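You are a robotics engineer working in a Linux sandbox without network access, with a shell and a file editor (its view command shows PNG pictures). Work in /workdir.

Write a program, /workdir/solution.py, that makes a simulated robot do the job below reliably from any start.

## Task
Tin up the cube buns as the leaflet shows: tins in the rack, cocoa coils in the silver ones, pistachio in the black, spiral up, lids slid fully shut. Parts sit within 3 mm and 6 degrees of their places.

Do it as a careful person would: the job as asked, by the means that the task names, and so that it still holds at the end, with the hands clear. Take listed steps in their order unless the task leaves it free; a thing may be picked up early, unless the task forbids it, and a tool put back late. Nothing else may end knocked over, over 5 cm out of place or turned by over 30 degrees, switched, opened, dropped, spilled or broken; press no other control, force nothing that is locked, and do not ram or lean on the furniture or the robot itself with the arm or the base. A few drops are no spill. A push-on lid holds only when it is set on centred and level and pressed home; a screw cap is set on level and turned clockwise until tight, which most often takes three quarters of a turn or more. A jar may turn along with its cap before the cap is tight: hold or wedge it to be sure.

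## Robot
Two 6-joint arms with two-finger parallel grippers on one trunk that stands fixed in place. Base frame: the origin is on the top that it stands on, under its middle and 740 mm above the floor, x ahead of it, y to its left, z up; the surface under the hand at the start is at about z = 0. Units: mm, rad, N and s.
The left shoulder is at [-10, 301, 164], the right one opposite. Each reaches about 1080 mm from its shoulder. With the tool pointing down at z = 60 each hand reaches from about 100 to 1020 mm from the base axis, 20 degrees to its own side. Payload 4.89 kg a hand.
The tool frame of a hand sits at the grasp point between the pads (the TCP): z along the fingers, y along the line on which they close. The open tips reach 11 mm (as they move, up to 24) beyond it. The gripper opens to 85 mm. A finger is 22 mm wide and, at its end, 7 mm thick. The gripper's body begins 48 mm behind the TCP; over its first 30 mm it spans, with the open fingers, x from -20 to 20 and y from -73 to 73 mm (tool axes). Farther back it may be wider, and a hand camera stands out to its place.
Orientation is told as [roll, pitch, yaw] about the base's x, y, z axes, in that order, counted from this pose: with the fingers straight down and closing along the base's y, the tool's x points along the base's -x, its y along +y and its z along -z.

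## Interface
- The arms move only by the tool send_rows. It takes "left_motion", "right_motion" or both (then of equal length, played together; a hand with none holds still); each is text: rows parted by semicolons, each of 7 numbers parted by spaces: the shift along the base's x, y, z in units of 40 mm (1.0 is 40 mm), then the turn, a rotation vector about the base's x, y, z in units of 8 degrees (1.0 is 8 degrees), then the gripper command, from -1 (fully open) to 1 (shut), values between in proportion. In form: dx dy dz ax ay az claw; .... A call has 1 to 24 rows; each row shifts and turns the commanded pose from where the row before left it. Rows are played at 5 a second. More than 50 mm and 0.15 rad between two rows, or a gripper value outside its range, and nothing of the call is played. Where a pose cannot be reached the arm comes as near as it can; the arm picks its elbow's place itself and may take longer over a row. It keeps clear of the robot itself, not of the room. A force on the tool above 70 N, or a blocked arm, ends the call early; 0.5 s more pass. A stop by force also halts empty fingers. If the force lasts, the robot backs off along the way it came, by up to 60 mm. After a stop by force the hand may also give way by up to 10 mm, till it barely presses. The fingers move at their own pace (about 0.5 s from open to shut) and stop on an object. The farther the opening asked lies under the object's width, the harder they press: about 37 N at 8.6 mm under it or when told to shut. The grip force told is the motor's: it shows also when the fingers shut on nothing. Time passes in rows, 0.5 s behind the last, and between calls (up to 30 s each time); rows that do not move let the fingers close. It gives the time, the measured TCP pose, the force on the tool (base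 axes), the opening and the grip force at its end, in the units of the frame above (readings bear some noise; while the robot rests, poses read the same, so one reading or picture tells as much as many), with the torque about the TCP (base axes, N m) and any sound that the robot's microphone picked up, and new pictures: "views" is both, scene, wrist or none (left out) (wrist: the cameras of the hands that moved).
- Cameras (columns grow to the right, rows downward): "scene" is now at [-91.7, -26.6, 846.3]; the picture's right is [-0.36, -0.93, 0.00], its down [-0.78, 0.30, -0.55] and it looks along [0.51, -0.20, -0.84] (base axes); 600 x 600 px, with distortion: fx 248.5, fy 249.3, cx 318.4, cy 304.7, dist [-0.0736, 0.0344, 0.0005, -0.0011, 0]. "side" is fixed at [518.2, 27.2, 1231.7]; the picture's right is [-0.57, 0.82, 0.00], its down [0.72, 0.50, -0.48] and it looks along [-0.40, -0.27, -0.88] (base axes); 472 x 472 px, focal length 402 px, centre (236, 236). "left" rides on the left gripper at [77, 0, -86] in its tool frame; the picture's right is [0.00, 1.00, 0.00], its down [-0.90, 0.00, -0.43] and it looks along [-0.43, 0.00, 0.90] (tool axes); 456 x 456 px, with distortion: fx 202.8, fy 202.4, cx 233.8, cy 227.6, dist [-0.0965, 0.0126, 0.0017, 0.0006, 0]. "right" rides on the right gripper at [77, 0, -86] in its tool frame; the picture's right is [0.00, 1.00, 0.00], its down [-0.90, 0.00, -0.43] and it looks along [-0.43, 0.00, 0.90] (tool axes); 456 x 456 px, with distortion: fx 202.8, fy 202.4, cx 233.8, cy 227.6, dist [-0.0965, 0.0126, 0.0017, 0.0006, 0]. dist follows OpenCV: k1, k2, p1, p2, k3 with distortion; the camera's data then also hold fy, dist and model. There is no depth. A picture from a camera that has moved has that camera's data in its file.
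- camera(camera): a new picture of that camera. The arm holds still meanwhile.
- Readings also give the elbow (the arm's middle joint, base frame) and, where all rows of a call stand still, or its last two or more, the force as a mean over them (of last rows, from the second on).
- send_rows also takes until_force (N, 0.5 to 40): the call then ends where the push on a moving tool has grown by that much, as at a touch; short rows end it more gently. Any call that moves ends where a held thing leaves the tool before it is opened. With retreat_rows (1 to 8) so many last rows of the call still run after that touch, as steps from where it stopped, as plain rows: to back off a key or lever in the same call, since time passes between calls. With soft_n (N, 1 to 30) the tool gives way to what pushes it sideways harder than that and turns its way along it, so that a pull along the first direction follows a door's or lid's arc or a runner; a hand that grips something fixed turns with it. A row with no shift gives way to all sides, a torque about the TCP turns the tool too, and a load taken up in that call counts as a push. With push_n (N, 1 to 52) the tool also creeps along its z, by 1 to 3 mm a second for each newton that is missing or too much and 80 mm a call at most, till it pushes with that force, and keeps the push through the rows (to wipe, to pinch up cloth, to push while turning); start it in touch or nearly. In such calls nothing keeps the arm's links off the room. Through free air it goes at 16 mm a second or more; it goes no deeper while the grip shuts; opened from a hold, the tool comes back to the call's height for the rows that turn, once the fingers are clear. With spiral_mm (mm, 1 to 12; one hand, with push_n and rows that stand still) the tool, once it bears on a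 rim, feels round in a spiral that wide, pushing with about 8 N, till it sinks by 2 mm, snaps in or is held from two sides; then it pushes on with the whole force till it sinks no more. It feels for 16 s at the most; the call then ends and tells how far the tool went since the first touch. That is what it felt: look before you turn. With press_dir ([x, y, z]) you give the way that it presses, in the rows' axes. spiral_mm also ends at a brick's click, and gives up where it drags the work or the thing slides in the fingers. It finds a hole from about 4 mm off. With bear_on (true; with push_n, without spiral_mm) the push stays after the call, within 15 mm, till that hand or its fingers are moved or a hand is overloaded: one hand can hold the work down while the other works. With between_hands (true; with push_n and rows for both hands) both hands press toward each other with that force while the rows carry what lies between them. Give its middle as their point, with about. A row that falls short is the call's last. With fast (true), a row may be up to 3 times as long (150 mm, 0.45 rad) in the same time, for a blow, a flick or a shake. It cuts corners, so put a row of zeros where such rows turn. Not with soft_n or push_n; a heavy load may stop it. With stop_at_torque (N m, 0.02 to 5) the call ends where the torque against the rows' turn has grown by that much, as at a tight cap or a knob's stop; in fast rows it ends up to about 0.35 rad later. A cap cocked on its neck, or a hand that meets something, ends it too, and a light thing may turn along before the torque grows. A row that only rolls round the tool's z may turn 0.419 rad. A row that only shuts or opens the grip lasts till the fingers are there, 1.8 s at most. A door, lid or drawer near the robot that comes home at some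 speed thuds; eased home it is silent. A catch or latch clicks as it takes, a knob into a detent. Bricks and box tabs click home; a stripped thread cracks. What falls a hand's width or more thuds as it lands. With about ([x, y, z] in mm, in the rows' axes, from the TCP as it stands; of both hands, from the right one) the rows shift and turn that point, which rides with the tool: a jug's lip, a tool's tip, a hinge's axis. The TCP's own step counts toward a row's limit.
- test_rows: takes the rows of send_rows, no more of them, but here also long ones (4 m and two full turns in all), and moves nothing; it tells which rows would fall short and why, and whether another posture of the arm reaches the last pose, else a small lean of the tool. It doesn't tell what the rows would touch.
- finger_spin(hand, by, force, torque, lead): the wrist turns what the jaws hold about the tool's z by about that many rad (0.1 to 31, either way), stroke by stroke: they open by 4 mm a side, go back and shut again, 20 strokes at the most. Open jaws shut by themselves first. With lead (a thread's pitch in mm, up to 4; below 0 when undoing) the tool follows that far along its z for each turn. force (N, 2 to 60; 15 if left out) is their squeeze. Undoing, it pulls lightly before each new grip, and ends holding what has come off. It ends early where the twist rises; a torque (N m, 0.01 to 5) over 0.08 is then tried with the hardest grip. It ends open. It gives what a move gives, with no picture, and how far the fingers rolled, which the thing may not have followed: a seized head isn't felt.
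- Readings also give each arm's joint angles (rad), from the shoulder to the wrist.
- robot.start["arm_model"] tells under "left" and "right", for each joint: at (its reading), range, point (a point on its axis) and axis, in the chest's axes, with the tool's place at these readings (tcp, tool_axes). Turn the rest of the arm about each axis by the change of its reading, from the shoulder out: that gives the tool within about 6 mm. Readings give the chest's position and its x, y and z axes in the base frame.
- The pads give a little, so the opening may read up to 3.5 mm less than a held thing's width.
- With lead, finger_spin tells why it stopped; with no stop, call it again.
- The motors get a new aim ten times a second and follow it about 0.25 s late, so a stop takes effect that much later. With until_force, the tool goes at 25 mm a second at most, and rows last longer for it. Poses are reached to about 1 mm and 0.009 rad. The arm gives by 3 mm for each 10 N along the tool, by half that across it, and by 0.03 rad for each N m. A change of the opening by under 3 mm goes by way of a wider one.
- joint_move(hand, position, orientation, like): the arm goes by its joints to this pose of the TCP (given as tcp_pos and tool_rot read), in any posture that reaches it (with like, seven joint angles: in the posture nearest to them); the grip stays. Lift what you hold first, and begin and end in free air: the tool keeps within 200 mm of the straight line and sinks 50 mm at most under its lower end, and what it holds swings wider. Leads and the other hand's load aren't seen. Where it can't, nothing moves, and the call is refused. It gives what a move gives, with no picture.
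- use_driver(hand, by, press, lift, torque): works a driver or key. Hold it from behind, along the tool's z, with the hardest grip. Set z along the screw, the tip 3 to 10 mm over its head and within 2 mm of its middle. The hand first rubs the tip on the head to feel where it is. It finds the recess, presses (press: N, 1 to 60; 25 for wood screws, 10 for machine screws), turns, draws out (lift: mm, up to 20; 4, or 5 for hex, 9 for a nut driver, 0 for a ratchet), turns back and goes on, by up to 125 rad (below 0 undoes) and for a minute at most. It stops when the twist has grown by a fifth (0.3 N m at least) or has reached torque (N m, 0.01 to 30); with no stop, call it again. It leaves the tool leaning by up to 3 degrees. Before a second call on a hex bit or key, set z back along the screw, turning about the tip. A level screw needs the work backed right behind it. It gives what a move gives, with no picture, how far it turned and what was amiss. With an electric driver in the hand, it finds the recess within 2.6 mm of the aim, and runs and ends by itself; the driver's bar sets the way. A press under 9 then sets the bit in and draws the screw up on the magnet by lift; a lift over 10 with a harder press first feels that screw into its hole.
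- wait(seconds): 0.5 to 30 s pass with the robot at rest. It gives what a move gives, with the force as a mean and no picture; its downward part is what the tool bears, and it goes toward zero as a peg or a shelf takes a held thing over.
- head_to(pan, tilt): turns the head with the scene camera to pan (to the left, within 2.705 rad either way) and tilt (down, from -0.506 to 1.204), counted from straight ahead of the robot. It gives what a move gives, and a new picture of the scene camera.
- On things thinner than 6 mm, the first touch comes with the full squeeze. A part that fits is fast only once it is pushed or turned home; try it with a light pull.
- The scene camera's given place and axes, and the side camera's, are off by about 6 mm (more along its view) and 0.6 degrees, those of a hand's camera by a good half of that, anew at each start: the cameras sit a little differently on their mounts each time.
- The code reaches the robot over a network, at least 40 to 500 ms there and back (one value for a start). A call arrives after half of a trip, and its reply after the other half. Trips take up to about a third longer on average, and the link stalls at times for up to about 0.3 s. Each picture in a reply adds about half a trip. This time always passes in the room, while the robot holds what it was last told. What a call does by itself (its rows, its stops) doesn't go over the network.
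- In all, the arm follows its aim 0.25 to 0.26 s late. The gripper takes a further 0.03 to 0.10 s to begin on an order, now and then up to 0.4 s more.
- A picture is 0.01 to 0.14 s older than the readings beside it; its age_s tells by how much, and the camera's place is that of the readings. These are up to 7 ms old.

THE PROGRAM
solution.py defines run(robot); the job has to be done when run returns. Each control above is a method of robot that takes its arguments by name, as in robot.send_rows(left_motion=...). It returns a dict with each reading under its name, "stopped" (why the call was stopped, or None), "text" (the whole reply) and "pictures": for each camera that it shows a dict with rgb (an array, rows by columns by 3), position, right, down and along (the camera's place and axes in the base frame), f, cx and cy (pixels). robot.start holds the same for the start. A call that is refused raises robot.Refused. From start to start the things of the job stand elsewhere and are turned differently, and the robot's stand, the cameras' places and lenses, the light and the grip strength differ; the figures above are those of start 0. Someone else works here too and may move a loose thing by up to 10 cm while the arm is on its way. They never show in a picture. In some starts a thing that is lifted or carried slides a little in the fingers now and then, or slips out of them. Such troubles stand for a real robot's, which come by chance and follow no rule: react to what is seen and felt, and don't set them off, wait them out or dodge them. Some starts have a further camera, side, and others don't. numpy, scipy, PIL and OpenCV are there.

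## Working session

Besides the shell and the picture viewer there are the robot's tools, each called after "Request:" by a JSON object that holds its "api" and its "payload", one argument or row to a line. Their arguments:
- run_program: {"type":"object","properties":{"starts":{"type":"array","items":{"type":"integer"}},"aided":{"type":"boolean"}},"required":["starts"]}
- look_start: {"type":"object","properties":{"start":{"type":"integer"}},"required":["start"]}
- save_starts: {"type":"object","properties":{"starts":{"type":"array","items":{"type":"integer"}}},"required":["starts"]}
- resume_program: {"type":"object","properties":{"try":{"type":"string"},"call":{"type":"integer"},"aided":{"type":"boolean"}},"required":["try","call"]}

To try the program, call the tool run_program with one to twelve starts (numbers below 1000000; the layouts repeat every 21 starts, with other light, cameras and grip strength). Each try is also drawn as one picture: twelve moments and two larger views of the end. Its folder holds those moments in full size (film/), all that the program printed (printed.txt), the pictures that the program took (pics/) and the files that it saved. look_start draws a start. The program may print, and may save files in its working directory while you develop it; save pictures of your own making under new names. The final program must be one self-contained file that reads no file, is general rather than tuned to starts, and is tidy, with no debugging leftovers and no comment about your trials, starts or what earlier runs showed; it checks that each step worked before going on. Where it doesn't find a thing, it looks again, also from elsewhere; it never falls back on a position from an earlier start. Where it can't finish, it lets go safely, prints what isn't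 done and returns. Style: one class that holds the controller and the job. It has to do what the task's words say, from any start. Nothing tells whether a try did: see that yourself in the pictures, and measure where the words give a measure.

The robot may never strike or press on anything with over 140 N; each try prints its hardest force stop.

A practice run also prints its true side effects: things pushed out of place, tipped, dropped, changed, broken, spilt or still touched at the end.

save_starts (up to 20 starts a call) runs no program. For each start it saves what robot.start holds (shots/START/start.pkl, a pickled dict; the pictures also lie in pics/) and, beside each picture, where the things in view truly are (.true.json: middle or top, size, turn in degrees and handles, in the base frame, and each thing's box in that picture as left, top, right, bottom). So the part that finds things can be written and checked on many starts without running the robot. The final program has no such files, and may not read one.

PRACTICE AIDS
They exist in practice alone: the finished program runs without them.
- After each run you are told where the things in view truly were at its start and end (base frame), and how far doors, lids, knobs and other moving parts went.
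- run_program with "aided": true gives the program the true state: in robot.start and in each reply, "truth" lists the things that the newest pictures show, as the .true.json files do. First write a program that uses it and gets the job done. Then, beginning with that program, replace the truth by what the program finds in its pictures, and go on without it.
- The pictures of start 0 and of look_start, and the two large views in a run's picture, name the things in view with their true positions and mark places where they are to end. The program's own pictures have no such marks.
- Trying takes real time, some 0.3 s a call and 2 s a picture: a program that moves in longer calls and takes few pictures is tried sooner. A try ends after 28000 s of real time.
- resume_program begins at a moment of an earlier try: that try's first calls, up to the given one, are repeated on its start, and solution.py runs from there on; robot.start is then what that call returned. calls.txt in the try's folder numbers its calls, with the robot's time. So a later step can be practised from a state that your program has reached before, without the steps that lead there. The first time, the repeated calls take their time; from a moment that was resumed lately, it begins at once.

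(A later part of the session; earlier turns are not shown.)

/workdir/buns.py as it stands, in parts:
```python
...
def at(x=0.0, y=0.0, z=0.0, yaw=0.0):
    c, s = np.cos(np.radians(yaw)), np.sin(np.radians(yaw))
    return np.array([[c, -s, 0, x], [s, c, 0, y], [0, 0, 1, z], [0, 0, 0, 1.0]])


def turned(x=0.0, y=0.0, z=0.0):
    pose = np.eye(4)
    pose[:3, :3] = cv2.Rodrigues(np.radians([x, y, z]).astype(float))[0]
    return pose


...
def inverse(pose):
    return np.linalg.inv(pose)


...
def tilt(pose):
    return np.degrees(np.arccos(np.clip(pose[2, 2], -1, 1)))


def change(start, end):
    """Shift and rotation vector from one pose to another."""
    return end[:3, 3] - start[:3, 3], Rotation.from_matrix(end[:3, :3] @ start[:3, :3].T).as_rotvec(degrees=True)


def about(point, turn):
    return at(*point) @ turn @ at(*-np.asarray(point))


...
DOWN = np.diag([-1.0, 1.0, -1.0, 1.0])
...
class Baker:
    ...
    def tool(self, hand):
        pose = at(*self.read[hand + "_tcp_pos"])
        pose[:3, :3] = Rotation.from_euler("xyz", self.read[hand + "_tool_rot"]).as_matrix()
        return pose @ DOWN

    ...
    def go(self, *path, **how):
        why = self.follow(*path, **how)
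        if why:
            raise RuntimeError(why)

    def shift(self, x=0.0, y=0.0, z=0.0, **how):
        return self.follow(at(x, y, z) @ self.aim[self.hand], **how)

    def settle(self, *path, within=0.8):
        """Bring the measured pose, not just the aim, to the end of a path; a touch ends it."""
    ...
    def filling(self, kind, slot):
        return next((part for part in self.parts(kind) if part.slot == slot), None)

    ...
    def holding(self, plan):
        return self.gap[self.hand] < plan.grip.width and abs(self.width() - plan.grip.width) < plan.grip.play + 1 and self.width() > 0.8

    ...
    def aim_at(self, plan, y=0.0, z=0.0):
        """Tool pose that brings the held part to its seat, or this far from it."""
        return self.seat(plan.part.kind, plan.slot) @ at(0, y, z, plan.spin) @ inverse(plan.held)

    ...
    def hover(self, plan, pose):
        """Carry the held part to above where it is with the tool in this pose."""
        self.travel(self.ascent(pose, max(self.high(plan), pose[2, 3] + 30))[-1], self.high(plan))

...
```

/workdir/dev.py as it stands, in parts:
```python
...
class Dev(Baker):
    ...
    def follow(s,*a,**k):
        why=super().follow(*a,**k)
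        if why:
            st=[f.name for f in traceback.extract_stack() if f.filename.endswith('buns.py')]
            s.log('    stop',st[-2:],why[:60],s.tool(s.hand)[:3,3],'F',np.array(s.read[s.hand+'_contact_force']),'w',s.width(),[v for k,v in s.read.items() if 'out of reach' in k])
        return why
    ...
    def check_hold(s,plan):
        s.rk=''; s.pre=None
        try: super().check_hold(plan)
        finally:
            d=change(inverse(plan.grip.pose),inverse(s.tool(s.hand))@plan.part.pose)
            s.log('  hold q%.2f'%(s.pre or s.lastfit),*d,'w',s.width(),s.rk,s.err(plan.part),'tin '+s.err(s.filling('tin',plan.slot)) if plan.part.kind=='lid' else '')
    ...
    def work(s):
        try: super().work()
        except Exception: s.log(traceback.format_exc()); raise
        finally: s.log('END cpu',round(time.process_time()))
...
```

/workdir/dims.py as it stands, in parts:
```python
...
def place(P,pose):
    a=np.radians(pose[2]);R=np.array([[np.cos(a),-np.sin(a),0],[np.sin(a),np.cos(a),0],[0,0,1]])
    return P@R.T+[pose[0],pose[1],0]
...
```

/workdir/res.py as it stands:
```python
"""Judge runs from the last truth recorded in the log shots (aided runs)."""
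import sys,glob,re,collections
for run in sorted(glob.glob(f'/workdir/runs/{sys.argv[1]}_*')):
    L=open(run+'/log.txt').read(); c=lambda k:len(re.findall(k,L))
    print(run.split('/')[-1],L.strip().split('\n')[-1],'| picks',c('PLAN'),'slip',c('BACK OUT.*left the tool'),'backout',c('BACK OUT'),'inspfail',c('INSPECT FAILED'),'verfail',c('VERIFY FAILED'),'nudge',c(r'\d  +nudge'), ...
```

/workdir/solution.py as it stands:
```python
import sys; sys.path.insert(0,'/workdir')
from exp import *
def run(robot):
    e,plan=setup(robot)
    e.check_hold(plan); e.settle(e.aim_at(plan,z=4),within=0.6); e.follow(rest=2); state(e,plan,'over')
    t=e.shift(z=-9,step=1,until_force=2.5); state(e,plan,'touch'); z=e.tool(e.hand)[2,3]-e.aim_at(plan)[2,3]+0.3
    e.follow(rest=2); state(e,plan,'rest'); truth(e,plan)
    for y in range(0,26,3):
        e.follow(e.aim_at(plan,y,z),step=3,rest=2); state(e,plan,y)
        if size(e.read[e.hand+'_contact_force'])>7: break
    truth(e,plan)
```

Request:
{"api": "resume_program", "payload": {
  "try": "032_start176",
  "call": 438,
  "aided": true
}}

```text
start 176: the program crashed; ended at 488 s after 1 calls; force stops 0; side effects: cube tin0 is still touched; cube lid2 is still touched; picture: runs/035_start176/film.png
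truly, at the start (base frame, mm): tin rack middle [231.0, -373.0, 15.0], turned -85.0 degrees; cube tin middle [91.0, -229.0, 28.0], turned 9.0 degrees; cocoa dough coil middle [344.0, -104.0, 14.0], turned -132.0 degrees; sliding lid middle [145.0, -643.0, 13.0], turned 128.0 degrees; cube tin middle [120.0, 47.0, 28.0], turned -46.0 degrees; pistachio dough coil middle [420.0, -554.0, 14.0], turned 107.0 degrees; sliding lid middle [468.0, -660.0, 13.0], turned -103.0 degrees; cube tin middle [463.0, 10.0, 28.0], turned -119.0 degrees; cocoa dough coil middle [357.0, -284.0, 22.0], turned -47.0 degrees; sliding lid middle [350.0, -718.0, 13.0], turned 150.0 degrees; cube tin middle [200.0, -90.0, 28.0], turned 59.0 degrees; pistachio dough coil middle [426.0, -433.0, 19.0], turned 72.0 degrees; sliding lid middle [332.0, -610.0, 13.0], turned -176.0 degrees; leaflet middle [580.0, -280.0, 133.0], turned -89.0 degrees; brownie pack middle [146.0, -1085.0, 9.0], turned -4.0 degrees; drying board middle [406.0, 165.0, 10.0], turned -90.0 degrees
truly, at the end (base frame, mm): tin rack middle [231.0, -373.0, 15.0], turned -85.0 degrees; cube tin middle [197.0, -436.0, 52.0], turned -92.0 degrees; cocoa dough coil middle [344.0, -104.0, 14.0], turned -132.0 degrees; sliding lid middle [145.0, -643.0, 13.0], turned 128.0 degrees; cube tin middle [250.0, -504.0, 31.0], turned -86.0 degrees; pistachio dough coil middle [239.0, -326.0, 21.0], turned -99.0 degrees; sliding lid middle [468.0, -660.0, 13.0], turned -103.0 degrees; cube tin middle [230.0, -241.0, 31.0], turned -85.0 degrees; cocoa dough coil middle [255.0, -409.0, 24.0], turned -93.0 degrees; sliding lid middle [180.0, -249.0, 81.0], turned -86.0 degrees; cube tin middle [237.0, -329.0, 31.0], turned 95.0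 degrees; pistachio dough coil middle [246.0, -508.0, 21.0], turned -45.0 degrees; sliding lid middle [332.0, -610.0, 13.0], turned -176.0 degrees; pastry board middle [384.0, -333.0, 4.0], turned -94.0 degrees; leaflet middle [580.0, -280.0, 133.0], turned -89.0 degrees; docker handle middle [264.0, 176.0, 12.0], turned -87.0 degrees
Traceback (most recent call last):
  File "solution.py", line 5, in run
    e.check_hold(plan); e.settle(e.aim_at(plan,z=4),within=0.6); e.follow(rest=2); state(e,plan,'over')
    ~~~~~~~~~~~~^^^^^^
  File "/workdir/dev.py", line 61, in check_hold
    try: super().check_hold(plan)
         ~~~~~~~~~~~~~~~~~~^^^^^^
  File "/workdir/buns.py", line 1149, in check_hold
    raise RuntimeError("the part has slipped")
RuntimeError: the part has slipped
```

Request:
{"api": "resume_program", "payload": {
  "try": "032_start171",
  "call": 583,
  "aided": true
}}

```text
start 171: the program crashed; ended at 717 s after 1 calls; force stops 0; side effects: cube lid0 is still touched; picture: runs/036_start171/film.png
truly, at the start (base frame, mm): tin rack middle [259.0, 68.0, 15.0], turned -89.0 degrees; cube tin middle [114.0, 266.0, 28.0], turned 53.0 degrees; cocoa dough coil middle [131.0, 45.0, 14.0], turned -117.0 degrees; sliding lid middle [109.0, -49.0, 13.0], turned -175.0 degrees; cube tin middle [291.0, 438.0, 28.0], turned -46.0 degrees; pistachio dough coil middle [411.0, 158.0, 22.0], turned -156.0 degrees; sliding lid middle [198.0, -209.0, 13.0], turned -4.0 degrees; cube tin middle [465.0, 373.0, 28.0], turned -35.0 degrees; cocoa dough coil middle [116.0, 124.0, 14.0], turned -158.0 degrees; sliding lid middle [479.0, -260.0, 13.0], turned -77.0 degrees; cube tin middle [349.0, 320.0, 28.0], turned -121.0 degrees;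 pistachio dough coil middle [398.0, 35.0, 22.0], turned -173.0 degrees; sliding lid middle [340.0, -222.0, 13.0], turned 80.0 degrees; leaflet middle [585.0, 54.0, 133.0], turned -80.0 degrees; pastry board middle [376.0, 50.0, 4.0], turned -90.0 degrees
truly, at the end (base frame, mm): tin rack middle [259.0, 68.0, 15.0], turned -89.0 degrees; cube tin middle [270.0, 23.0, 31.0], turned 91.0 degrees; sliding lid middle [222.0, -65.0, 82.0], turned -89.0 degrees; cube tin middle [272.0, -65.0, 31.0], turned -89.0 degrees; pistachio dough coil middle [410.0, 175.0, 22.0], turned -111.0 degrees; sliding lid middle [198.0, -209.0, 13.0], turned -4.0 degrees; cube tin middle [266.0, 200.0, 31.0], turned 91.0 degrees; cocoa dough coil middle [266.0, 200.0, 21.0], turned 173.0 degrees; sliding lid middle [269.0, 111.0, 67.0], turned -89.0 degrees; cube tin middle [268.0, 111.0, 31.0], turned -89.0 degrees; pistachio dough coil middle [266.0, 112.0, 21.0], turned -142.0 degrees; sliding lid middle [271.0, 22.0, 67.0], turned -89.0 degrees; pastry board middle [376.0, 50.0, 4.0], turned -90.0 degrees; leaflet middle [585.0, 54.0, 133.0], turned -80.0 degrees
Traceback (most recent call last):
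  File "solution.py", line 5, in run
    e.check_hold(plan); e.settle(e.aim_at(plan,z=4),within=0.6); e.follow(rest=2); state(e,plan,'over')
    ~~~~~~~~~~~~^^^^^^
  File "/workdir/dev.py", line 61, in check_hold
    try: super().check_hold(plan)
         ~~~~~~~~~~~~~~~~~~^^^^^^
  File "/workdir/buns.py", line 1149, in check_hold
    raise RuntimeError("the part has slipped")
RuntimeError: the part has slipped
```

```bash
cd /workdir; python res.py 032; cat t66.py | head -40; python t66.py 2>&1 | tail -40
```

```text
032_start171 918 #149 END cpu 167 | picks 21 slip 1 backout 4 inspfail 1 verfail 0 nudge 2 askew 0 jam 5 pour 0 noplan 0 err 0 | All four buns are tinned up.
032_start172 546 #96 END cpu 69 | picks 13 slip 0 backout 1 inspfail 0 verfail 0 nudge 1 askew 0 jam 0 pour 0 noplan 0 err 0 | All four buns are tinned up.
032_start173 564 #96 END cpu 64 | picks 12 slip 0 backout 0 inspfail 0 verfail 0 nudge 4 askew 0 jam 0 pour 0 noplan 0 err 0 | All four buns are tinned up.
032_start174 628 #102 END cpu 85 | picks 14 slip 1 backout 2 inspfail 0 verfail 0 nudge 1 askew 0 jam 0 pour 0 noplan 0 err 0 | All four buns are tinned up.
032_start175 552 #90 END cpu 61 | picks 12 slip 0 backout 0 inspfail 0 verfail 0 nudge 1 askew 0 jam 0 pour 0 noplan 0 err 0 | All four buns are tinned up.
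032_start176 1676 #235 END cpu 654 | picks 32 slip 3 backout 11 inspfail 2 verfail 1 nudge 3 askew 0 jam 4 pour 0 noplan 1 err 0 | All four buns are tinned up.
032_start177 722 #108 END cpu 73 | picks 14 slip 1 backout 2 inspfail 0 verfail 0 nudge 3 askew 0 jam 2 pour 0 noplan 0 err 0 | All four buns are tinned up.
032_start178 614 #97 END cpu 83 | picks 13 slip 0 backout 0 inspfail 0 verfail 0 nudge 1 askew 0 jam 1 pour 0 noplan 0 err 0 | All four buns are tinned up.
032_start179 676 #107 END cpu 98 | picks 14 slip 0 backout 2 inspfail 0 verfail 0 nudge 2 askew 0 jam 3 pour 0 noplan 0 err 0 | All four buns are tinned up.
032_start180 601 #96 END cpu 84 | picks 13 slip 0 backout 1 inspfail 0 verfail 0 nudge 1 askew 0 jam 0 pour 0 noplan 0 err 0 | All four buns are tinned up.
032_start181 728 #111 END cpu 84 | picks 15 slip 1 backout 3 inspfail 0 verfail 0 nudge 1 askew 0 jam 2 pour 0 noplan 0 err 0 | All four buns are tinned up.
032_start182 597 #92 END cpu 60 | picks 12 slip 0 backout 0 inspfail 0 verfail 0 nudge 2 askew 0 jam 0 pour 0 noplan 0 err 0 | All four buns are tinned up.
import re,glob,numpy as np
np.set_printoptions(suppress=True,precision=2,linewidth=190)
R=[]
for run in sorted(glob.glob('runs/02[3-79]_*')+glob.glob('runs/03*')):
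    L=open(run+'/log.txt').read().split('\n'); plan=None
    for i,l in enumerate(L):
        if 'PLAN' in l: plan=re.search(r'PLAN lid .*-> (\d) (\w+) lean (\d+)/\d+ w (\d+)',l); first=True
        m=re.search(r'hold q(\S+) \[(.*?)\] \[(.*?)\] w (\S+) rack q(\S+) \[.*?\] ERR\[(.*?)\] tilt(\d+) tin ERR\[(.*?)\]',l)
        if m and plan:
            nxt=next(x for x in L[i+1:] if "'shift']" not in x)
            jam='genexpr' in nxt; fail='BACK OUT' in nxt or 'hold' in nxt
            v=lambda k:np.array(m.group(k).split(),float); rel=v(6)-v(8)
            if abs(rel).max()<8: R.append((run[5:],jam,fail,first,int(plan.group(3)),int(plan.group(4)),*v(2),*v(3),int(m.group(7)),*rel,int(plan.group(1)),plan.group(2)=='left',nxt))
            first=False
A=np.array([r[1:-1] for r in R],float); print(len(A),'jam',A[:,0].sum(),'other',A[:,1].sum())
for name,key in (('first',A[:,2]),('lean',A[:,3]),('width',A[:,4]),('tilt',A[:,11]),('lateral',np.round(abs(A[:,13])*2)/2),('slipz',np.round(A[:,7]/2)*2),('along',np.round(A[:,12])),('slot',A[:,15])):
    print(name,[f"{k:g}:{A[key==k,0].sum():.0f}/{(key==k).sum()}" for k in np.unique(key)])
for r in R:
    if r[1] or r[2]: print(r[0],'first' if r[3] else 'again','lean',r[4],'w',r[5],'slip',np.array(r[6:9]),'turn',np.array(r[9:12]),'tilt',r[12],'rel',np.array(r[13:16]),re.sub(r'.*(row \d+).*?F (\[.*?\]).*',r'\1 \2',r[-1])[:60])
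print('SWINGS')
for r in R:
    if abs(r[10])>2.5: print(r[0][:3],r[0][9:],'jam' if r[1] else 'ok ','first' if r[3] else 'again','lean',r[4],'w',r[5],'swing',r[10],'tilt',r[12])
023 63 ok  again lean 15 w 3 swing -5.0 tilt 5
023 63 jam first lean 30 w 3 swing -7.7 tilt 10
023 63 ok  again lean 30 w 3 swing -10.5 tilt 3
025 101 jam again lean 45 w 70 swing 12.3 tilt 13
025 101 ok  again lean 30 w 70 swing 12.8 tilt 13
025 105 ok  again lean 30 w 3 swing 9.2 tilt 0
026 120 jam first lean 15 w 3 swing -3.2 tilt 0
026 120 jam again lean 15 w 3 swing -3.4 tilt 3
026 126 ok  first lean 45 w 3 swing -5.3 tilt 6
026 134 jam first lean 15 w 3 swing -3.2 tilt 0
027 140 ok  again lean 15 w 70 swing 5.7 tilt 6
027 141 ok  first lean 30 w 3 swing -3.3 tilt 4
027 141 ok  again lean 30 w 3 swing 5.2 tilt 9
027 141 ok  again lean 15 w 3 swing -4.0 tilt 4
027 141 ok  again lean 0 w 3 swing 9.1 tilt 13
027 141 ok  again lean 15 w 3 swing 7.2 tilt 7
027 141 ok  again lean 15 w 3 swing -5.2 tilt 5
027 141 ok  again lean 15 w 3 swing -4.5 tilt 4
027 141 ok  again lean 3 w 3 swing -5.7 tilt 5
027 141 ok  again lean 16 w 3 swing -3.2 tilt 4
027 141 ok  again lean 17 w 3 swing -13.0 tilt 15
027 141 ok  again lean 30 w 70 swing -2.8 tilt 3
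027 141 ok  again lean 16 w 3 swing 3.6 tilt 4
027 141 ok  again lean 31 w 3 swing 5.5 tilt 6
027 141 ok  again lean 16 w 3 swing -5.1 tilt 5
027 141 ok  again lean 15 w 3 swing -4.6 tilt 5
027 88 jam first lean 15 w 3 swing -3.8 tilt 0
027 88 jam again lean 15 w 3 swing -3.5 tilt 4
027 95 jam first lean 15 w 3 swing -3.6 tilt 0
029 142 jam first lean 30 w 3 swing -3.5 tilt 0
029 143 jam first lean 15 w 3 swing -3.1 tilt 0
029 163 ok  first lean 12 w 3 swing -3.3 tilt 2
030 85 ok  first lean 30 w 3 swing 3.2 tilt 4
031 168 jam first lean 15 w 3 swing -3.4 tilt 0
031 168 jam first lean 15 w 3 swing -3.2 tilt 0
031 168 jam first lean 30 w 3 swing -10.2 tilt 22
031 168 ok  again lean 30 w 3 swing -12.6 tilt 3
032 176 jam again lean 15 w 3 swing -3.7 tilt 1
032 178 jam first lean 15 w 3 swing -3.4 tilt 0
032 179 jam first lean 15 w 3 swing -3.4 tilt 0
```

```bash
cd /workdir; cat > exp2.py <<'E'
from dev import *
import dev
class X(Dev):
    k=0
    def open_slots(s,kind):
        if kind=='coil': return []
        if kind=='tin': return [i for i in range(4) if not s.filling('tin',i)]
        return [i for i in range(4) if s.filling('tin',i) and not s.filling('lid',i)]
    def grasp(s,plan):
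        if plan.part.kind=='lid':
            s.k+=1; s.up=(5,0,7,4)[s.k%4]; real=plan.part.pose; plan.part.pose=at(z=s.up)@real
            super().grasp(plan); plan.part.pose=real
        else: super().grasp(plan)
    def st(s,plan):
        seat=s.seat('lid',plan.slot); d,t=change(at(),inverse(seat)@s.tool(s.hand)@plan.held)
        F=np.array(s.read[s.hand+'_contact_force'])@seat[:3,:3]; M=np.array(s.read[s.hand+'_moment'])@seat[:3,:3]
        return d,F,M
    def insert_lid(s,plan):
        s.hover(plan,s.aim_at(plan,y=20))
        s.follow(s.aim_at(plan,20,20),s.aim_at(plan,z=16),until_force=6)
        for name,err in (('0',at()),('r+',about((0,0,4),turned(y=2.5))),('r-',about((0,0,4),turned(y=-2.5))),('x+',at(x=1.6)),('x-',at(x=-1.6))):
            for strat in 'ABC':
                s.check_hold(plan); plan.held=plan.held@inverse(err)
                s.settle(s.aim_at(plan,z=4),within=0.6)
                touched=s.shift(z=-9,step=1,until_force=2.5)
                z=s.tool(s.hand)[2,3]-s.aim_at(plan)[2,3]+0.3; notes=[]
                def note(): 
                    d,F,M=s.st(plan); notes.append(f"{d}F{F}M{np.round(M*100)}"); return d,F,M
                note(); ok=False
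                if strat=='A': ok=not any(s.follow(s.aim_at(plan,y,z),step=4,until_force=6) for y in (20,44))
                if strat=='B':
                    for n in range(2):
                        d=s.st(plan)[0]; why=s.shift(*s.seat('lid',plan.slot)[:3,1]*(44-d[1]),step=4,until_force=7,soft_n=2)
                        if not why: ok=True; break
                        note()
                if strat=='C':
                    for n in range(4):
                        why=s.follow(s.aim_at(plan,44,z),step=4,until_force=6)
                        if not why: ok=True; break
                        d,F,M=note()
                        s.shift(*s.seat('lid',plan.slot)[:3,1]*-2,step=2)
                        plan.held=plan.held@inverse(at(x=np.clip(F[0]/4,-1,1))); z+=np.clip(F[2]/4,-1,1)
                        s.follow(s.aim_at(plan,d[1]-2,z),step=2)
                d=note()[0]
                print(f"lid{s.k} up{s.up} lean{tilt(plan.place@DOWN):.0f} {name} {strat} {'OK ' if ok else 'JAM'} z{z:.1f}",' | '.join(notes),file=s.ef,flush=True)
                if not s.holding(plan): raise RuntimeError('lost')
                s.shift(*s.seat('lid',plan.slot)[:3,1]*(-8-d[1]),step=8,until_force=14)
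                s.go(s.aim_at(plan,-8,16),s.aim_at(plan,z=16),until_force=8)
        return super().insert_lid(plan)
def run(robot):
    X.ef=open('exp.txt','w'); X(robot).work()
E
printf "import sys; sys.path.insert(0,'/workdir')\nfrom exp2 import run\n" > solution.py
```

```text
(no output)
```

Request:
{"api": "run_program", "payload": {
  "starts": [173,175],
  "aided": true
}}

```text
start 173: the program ran to its end; ended at 2299 s after 1825 calls; force stops 0; side effects: none; picture: runs/037_start173/film.png
truly, at the start (base frame, mm): tin rack middle [252.0, -50.0, 15.0], turned -90.0 degrees; cube tin middle [245.0, 206.0, 28.0], turned -75.0 degrees; cocoa dough coil middle [154.0, -88.0, 14.0], turned 162.0 degrees; sliding lid middle [256.0, -340.0, 13.0], turned -92.0 degrees; cube tin middle [242.0, 315.0, 28.0], turned -95.0 degrees; pistachio dough coil middle [428.0, -197.0, 19.0], turned 145.0 degrees; sliding lid middle [44.0, -284.0, 13.0], turned -158.0 degrees; cube tin middle [73.0, 268.0, 28.0], turned 20.0 degrees; cocoa dough coil middle [78.0, -165.0, 14.0], turned 41.0 degrees; sliding lid middle [423.0, -402.0, 13.0], turned -4.0 degrees; cube tin middle [347.0, 187.0, 28.0], turned 176.0 degrees; pistachio dough coil middle [395.0, 31.0, 22.0], turned -55.0 degrees; sliding lid middle [360.0, -302.0, 13.0], turned -71.0 degrees; leaflet middle [588.0, 56.0, 133.0], turned -87.0 degrees; pastry board middle [405.0, -39.0, 4.0], turned -84.0 degrees; brownie pack middle [146.0, -785.0, 9.0], turned -4.0 degrees
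truly, at the end (base frame, mm): tin rack middle [395.0, -51.0, 15.0], turned -72.0 degrees; cube tin middle [365.0, 77.0, 31.0], turned -72.0 degrees; cocoa dough coil middle [154.0, -88.0, 14.0], turned 162.0 degrees; sliding lid middle [392.0, -6.0, 67.0], turned -73.0 degrees; pistachio dough coil middle [510.0, -191.0, 14.0], turned 118.0 degrees; sliding lid middle [445.0, -174.0, 67.0], turned -72.0 degrees; cube tin middle [417.0, -90.0, 31.0], turned 108.0 degrees; cocoa dough coil middle [78.0, -165.0, 14.0], turned 41.0 degrees; sliding lid middle [418.0, -89.0, 67.0], turned -72.0 degrees; cube tin middle [391.0, -6.0, 31.0], turned -72.0 degrees; pistachio dough coil middle [452.0, 42.0, 22.0], turned -43.0 degrees; sliding lid middle [366.0, 76.0, 67.0], turned -72.0 degrees; pastry board middle [477.0, -22.0, 4.0], turned -72.0 degrees; leaflet middle [617.0, 69.0, 133.0], turned -79.0 degrees
Trouble with a lid: the rack has moved
Trouble with a lid: the rack has moved
Trouble with a lid: the rack has moved
Trouble with a lid: the rack has moved
Trouble with a lid: the rack has moved
Trouble with a lid: the lid does not slide on
Not in place: coil 1, coil 2, coil 3, coil 4

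start 175: the program ran to its end; ended at 2083 s after 1559 calls; force stops 0; side effects: none; picture: runs/037_start175/film.png
truly, at the start (base frame, mm): tin rack middle [252.0, 50.0, 15.0], turned -90.0 degrees; cube tin middle [92.0, 287.0, 28.0], turned 50.0 degrees; cocoa dough coil middle [438.0, -148.0, 14.0], turned -147.0 degrees; sliding lid middle [129.0, -200.0, 13.0], turned 140.0 degrees; cube tin middle [361.0, 410.0, 28.0], turned -42.0 degrees; pistachio dough coil middle [444.0, 106.0, 14.0], turned -28.0 degrees; sliding lid middle [172.0, -335.0, 13.0], turned -160.0 degrees; cube tin middle [190.0, 396.0, 28.0], turned -30.0 degrees; cocoa dough coil middle [344.0, -51.0, 22.0], turned 37.0 degrees; sliding lid middle [468.0, -392.0, 13.0], turned -122.0 degrees; cube tin middle [448.0, 282.0, 28.0], turned 176.0 degrees; pistachio dough coil middle [143.0, -83.0, 14.0], turned -130.0 degrees; sliding lid middle [289.0, -232.0, 13.0], turned 131.0 degrees; leaflet middle [610.0, 63.0, 133.0], turned -86.0 degrees; pastry board middle [376.0, 50.0, 4.0], turned -90.0 degrees
truly, at the end (base frame, mm): tin rack middle [379.0, 42.0, 15.0], turned -104.0 degrees; cube tin middle [378.0, -2.0, 31.0], turned 76.0 degrees; cocoa dough coil middle [438.0, -148.0, 14.0], turned -147.0 degrees; sliding lid middle [379.0, -2.0, 67.0], turned -104.0 degrees; cube tin middle [357.0, -89.0, 31.0], turned -104.0 degrees; pistachio dough coil middle [538.0, 69.0, 16.0], turned 10.0 degrees; sliding lid middle [358.0, -88.0, 67.0], turned -104.0 degrees; cube tin middle [420.0, 168.0, 31.0], turned -104.0 degrees; cocoa dough coil middle [415.0, -62.0, 22.0], turned 26.0 degrees; sliding lid middle [400.0, 83.0, 67.0], turned -104.0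 degrees; cube tin middle [399.0, 83.0, 31.0], turned -104.0 degrees; pistachio dough coil middle [143.0, -83.0, 14.0], turned -130.0 degrees; sliding lid middle [421.0, 168.0, 67.0], turned -104.0 degrees; pastry board middle [465.0, 27.0, 4.0], turned -104.0 degrees; leaflet middle [654.0, 58.0, 133.0], turned -90.0 degrees
Trouble with a lid: the rack has moved
Trouble with a lid: the rack has moved
Trouble with a lid: the rack has moved
Trouble with a lid: the rack has moved
Trouble with a lid: the rack has moved
Trouble with a lid: the rack has moved
Not in place: coil 1, coil 2, coil 3, coil 4
```

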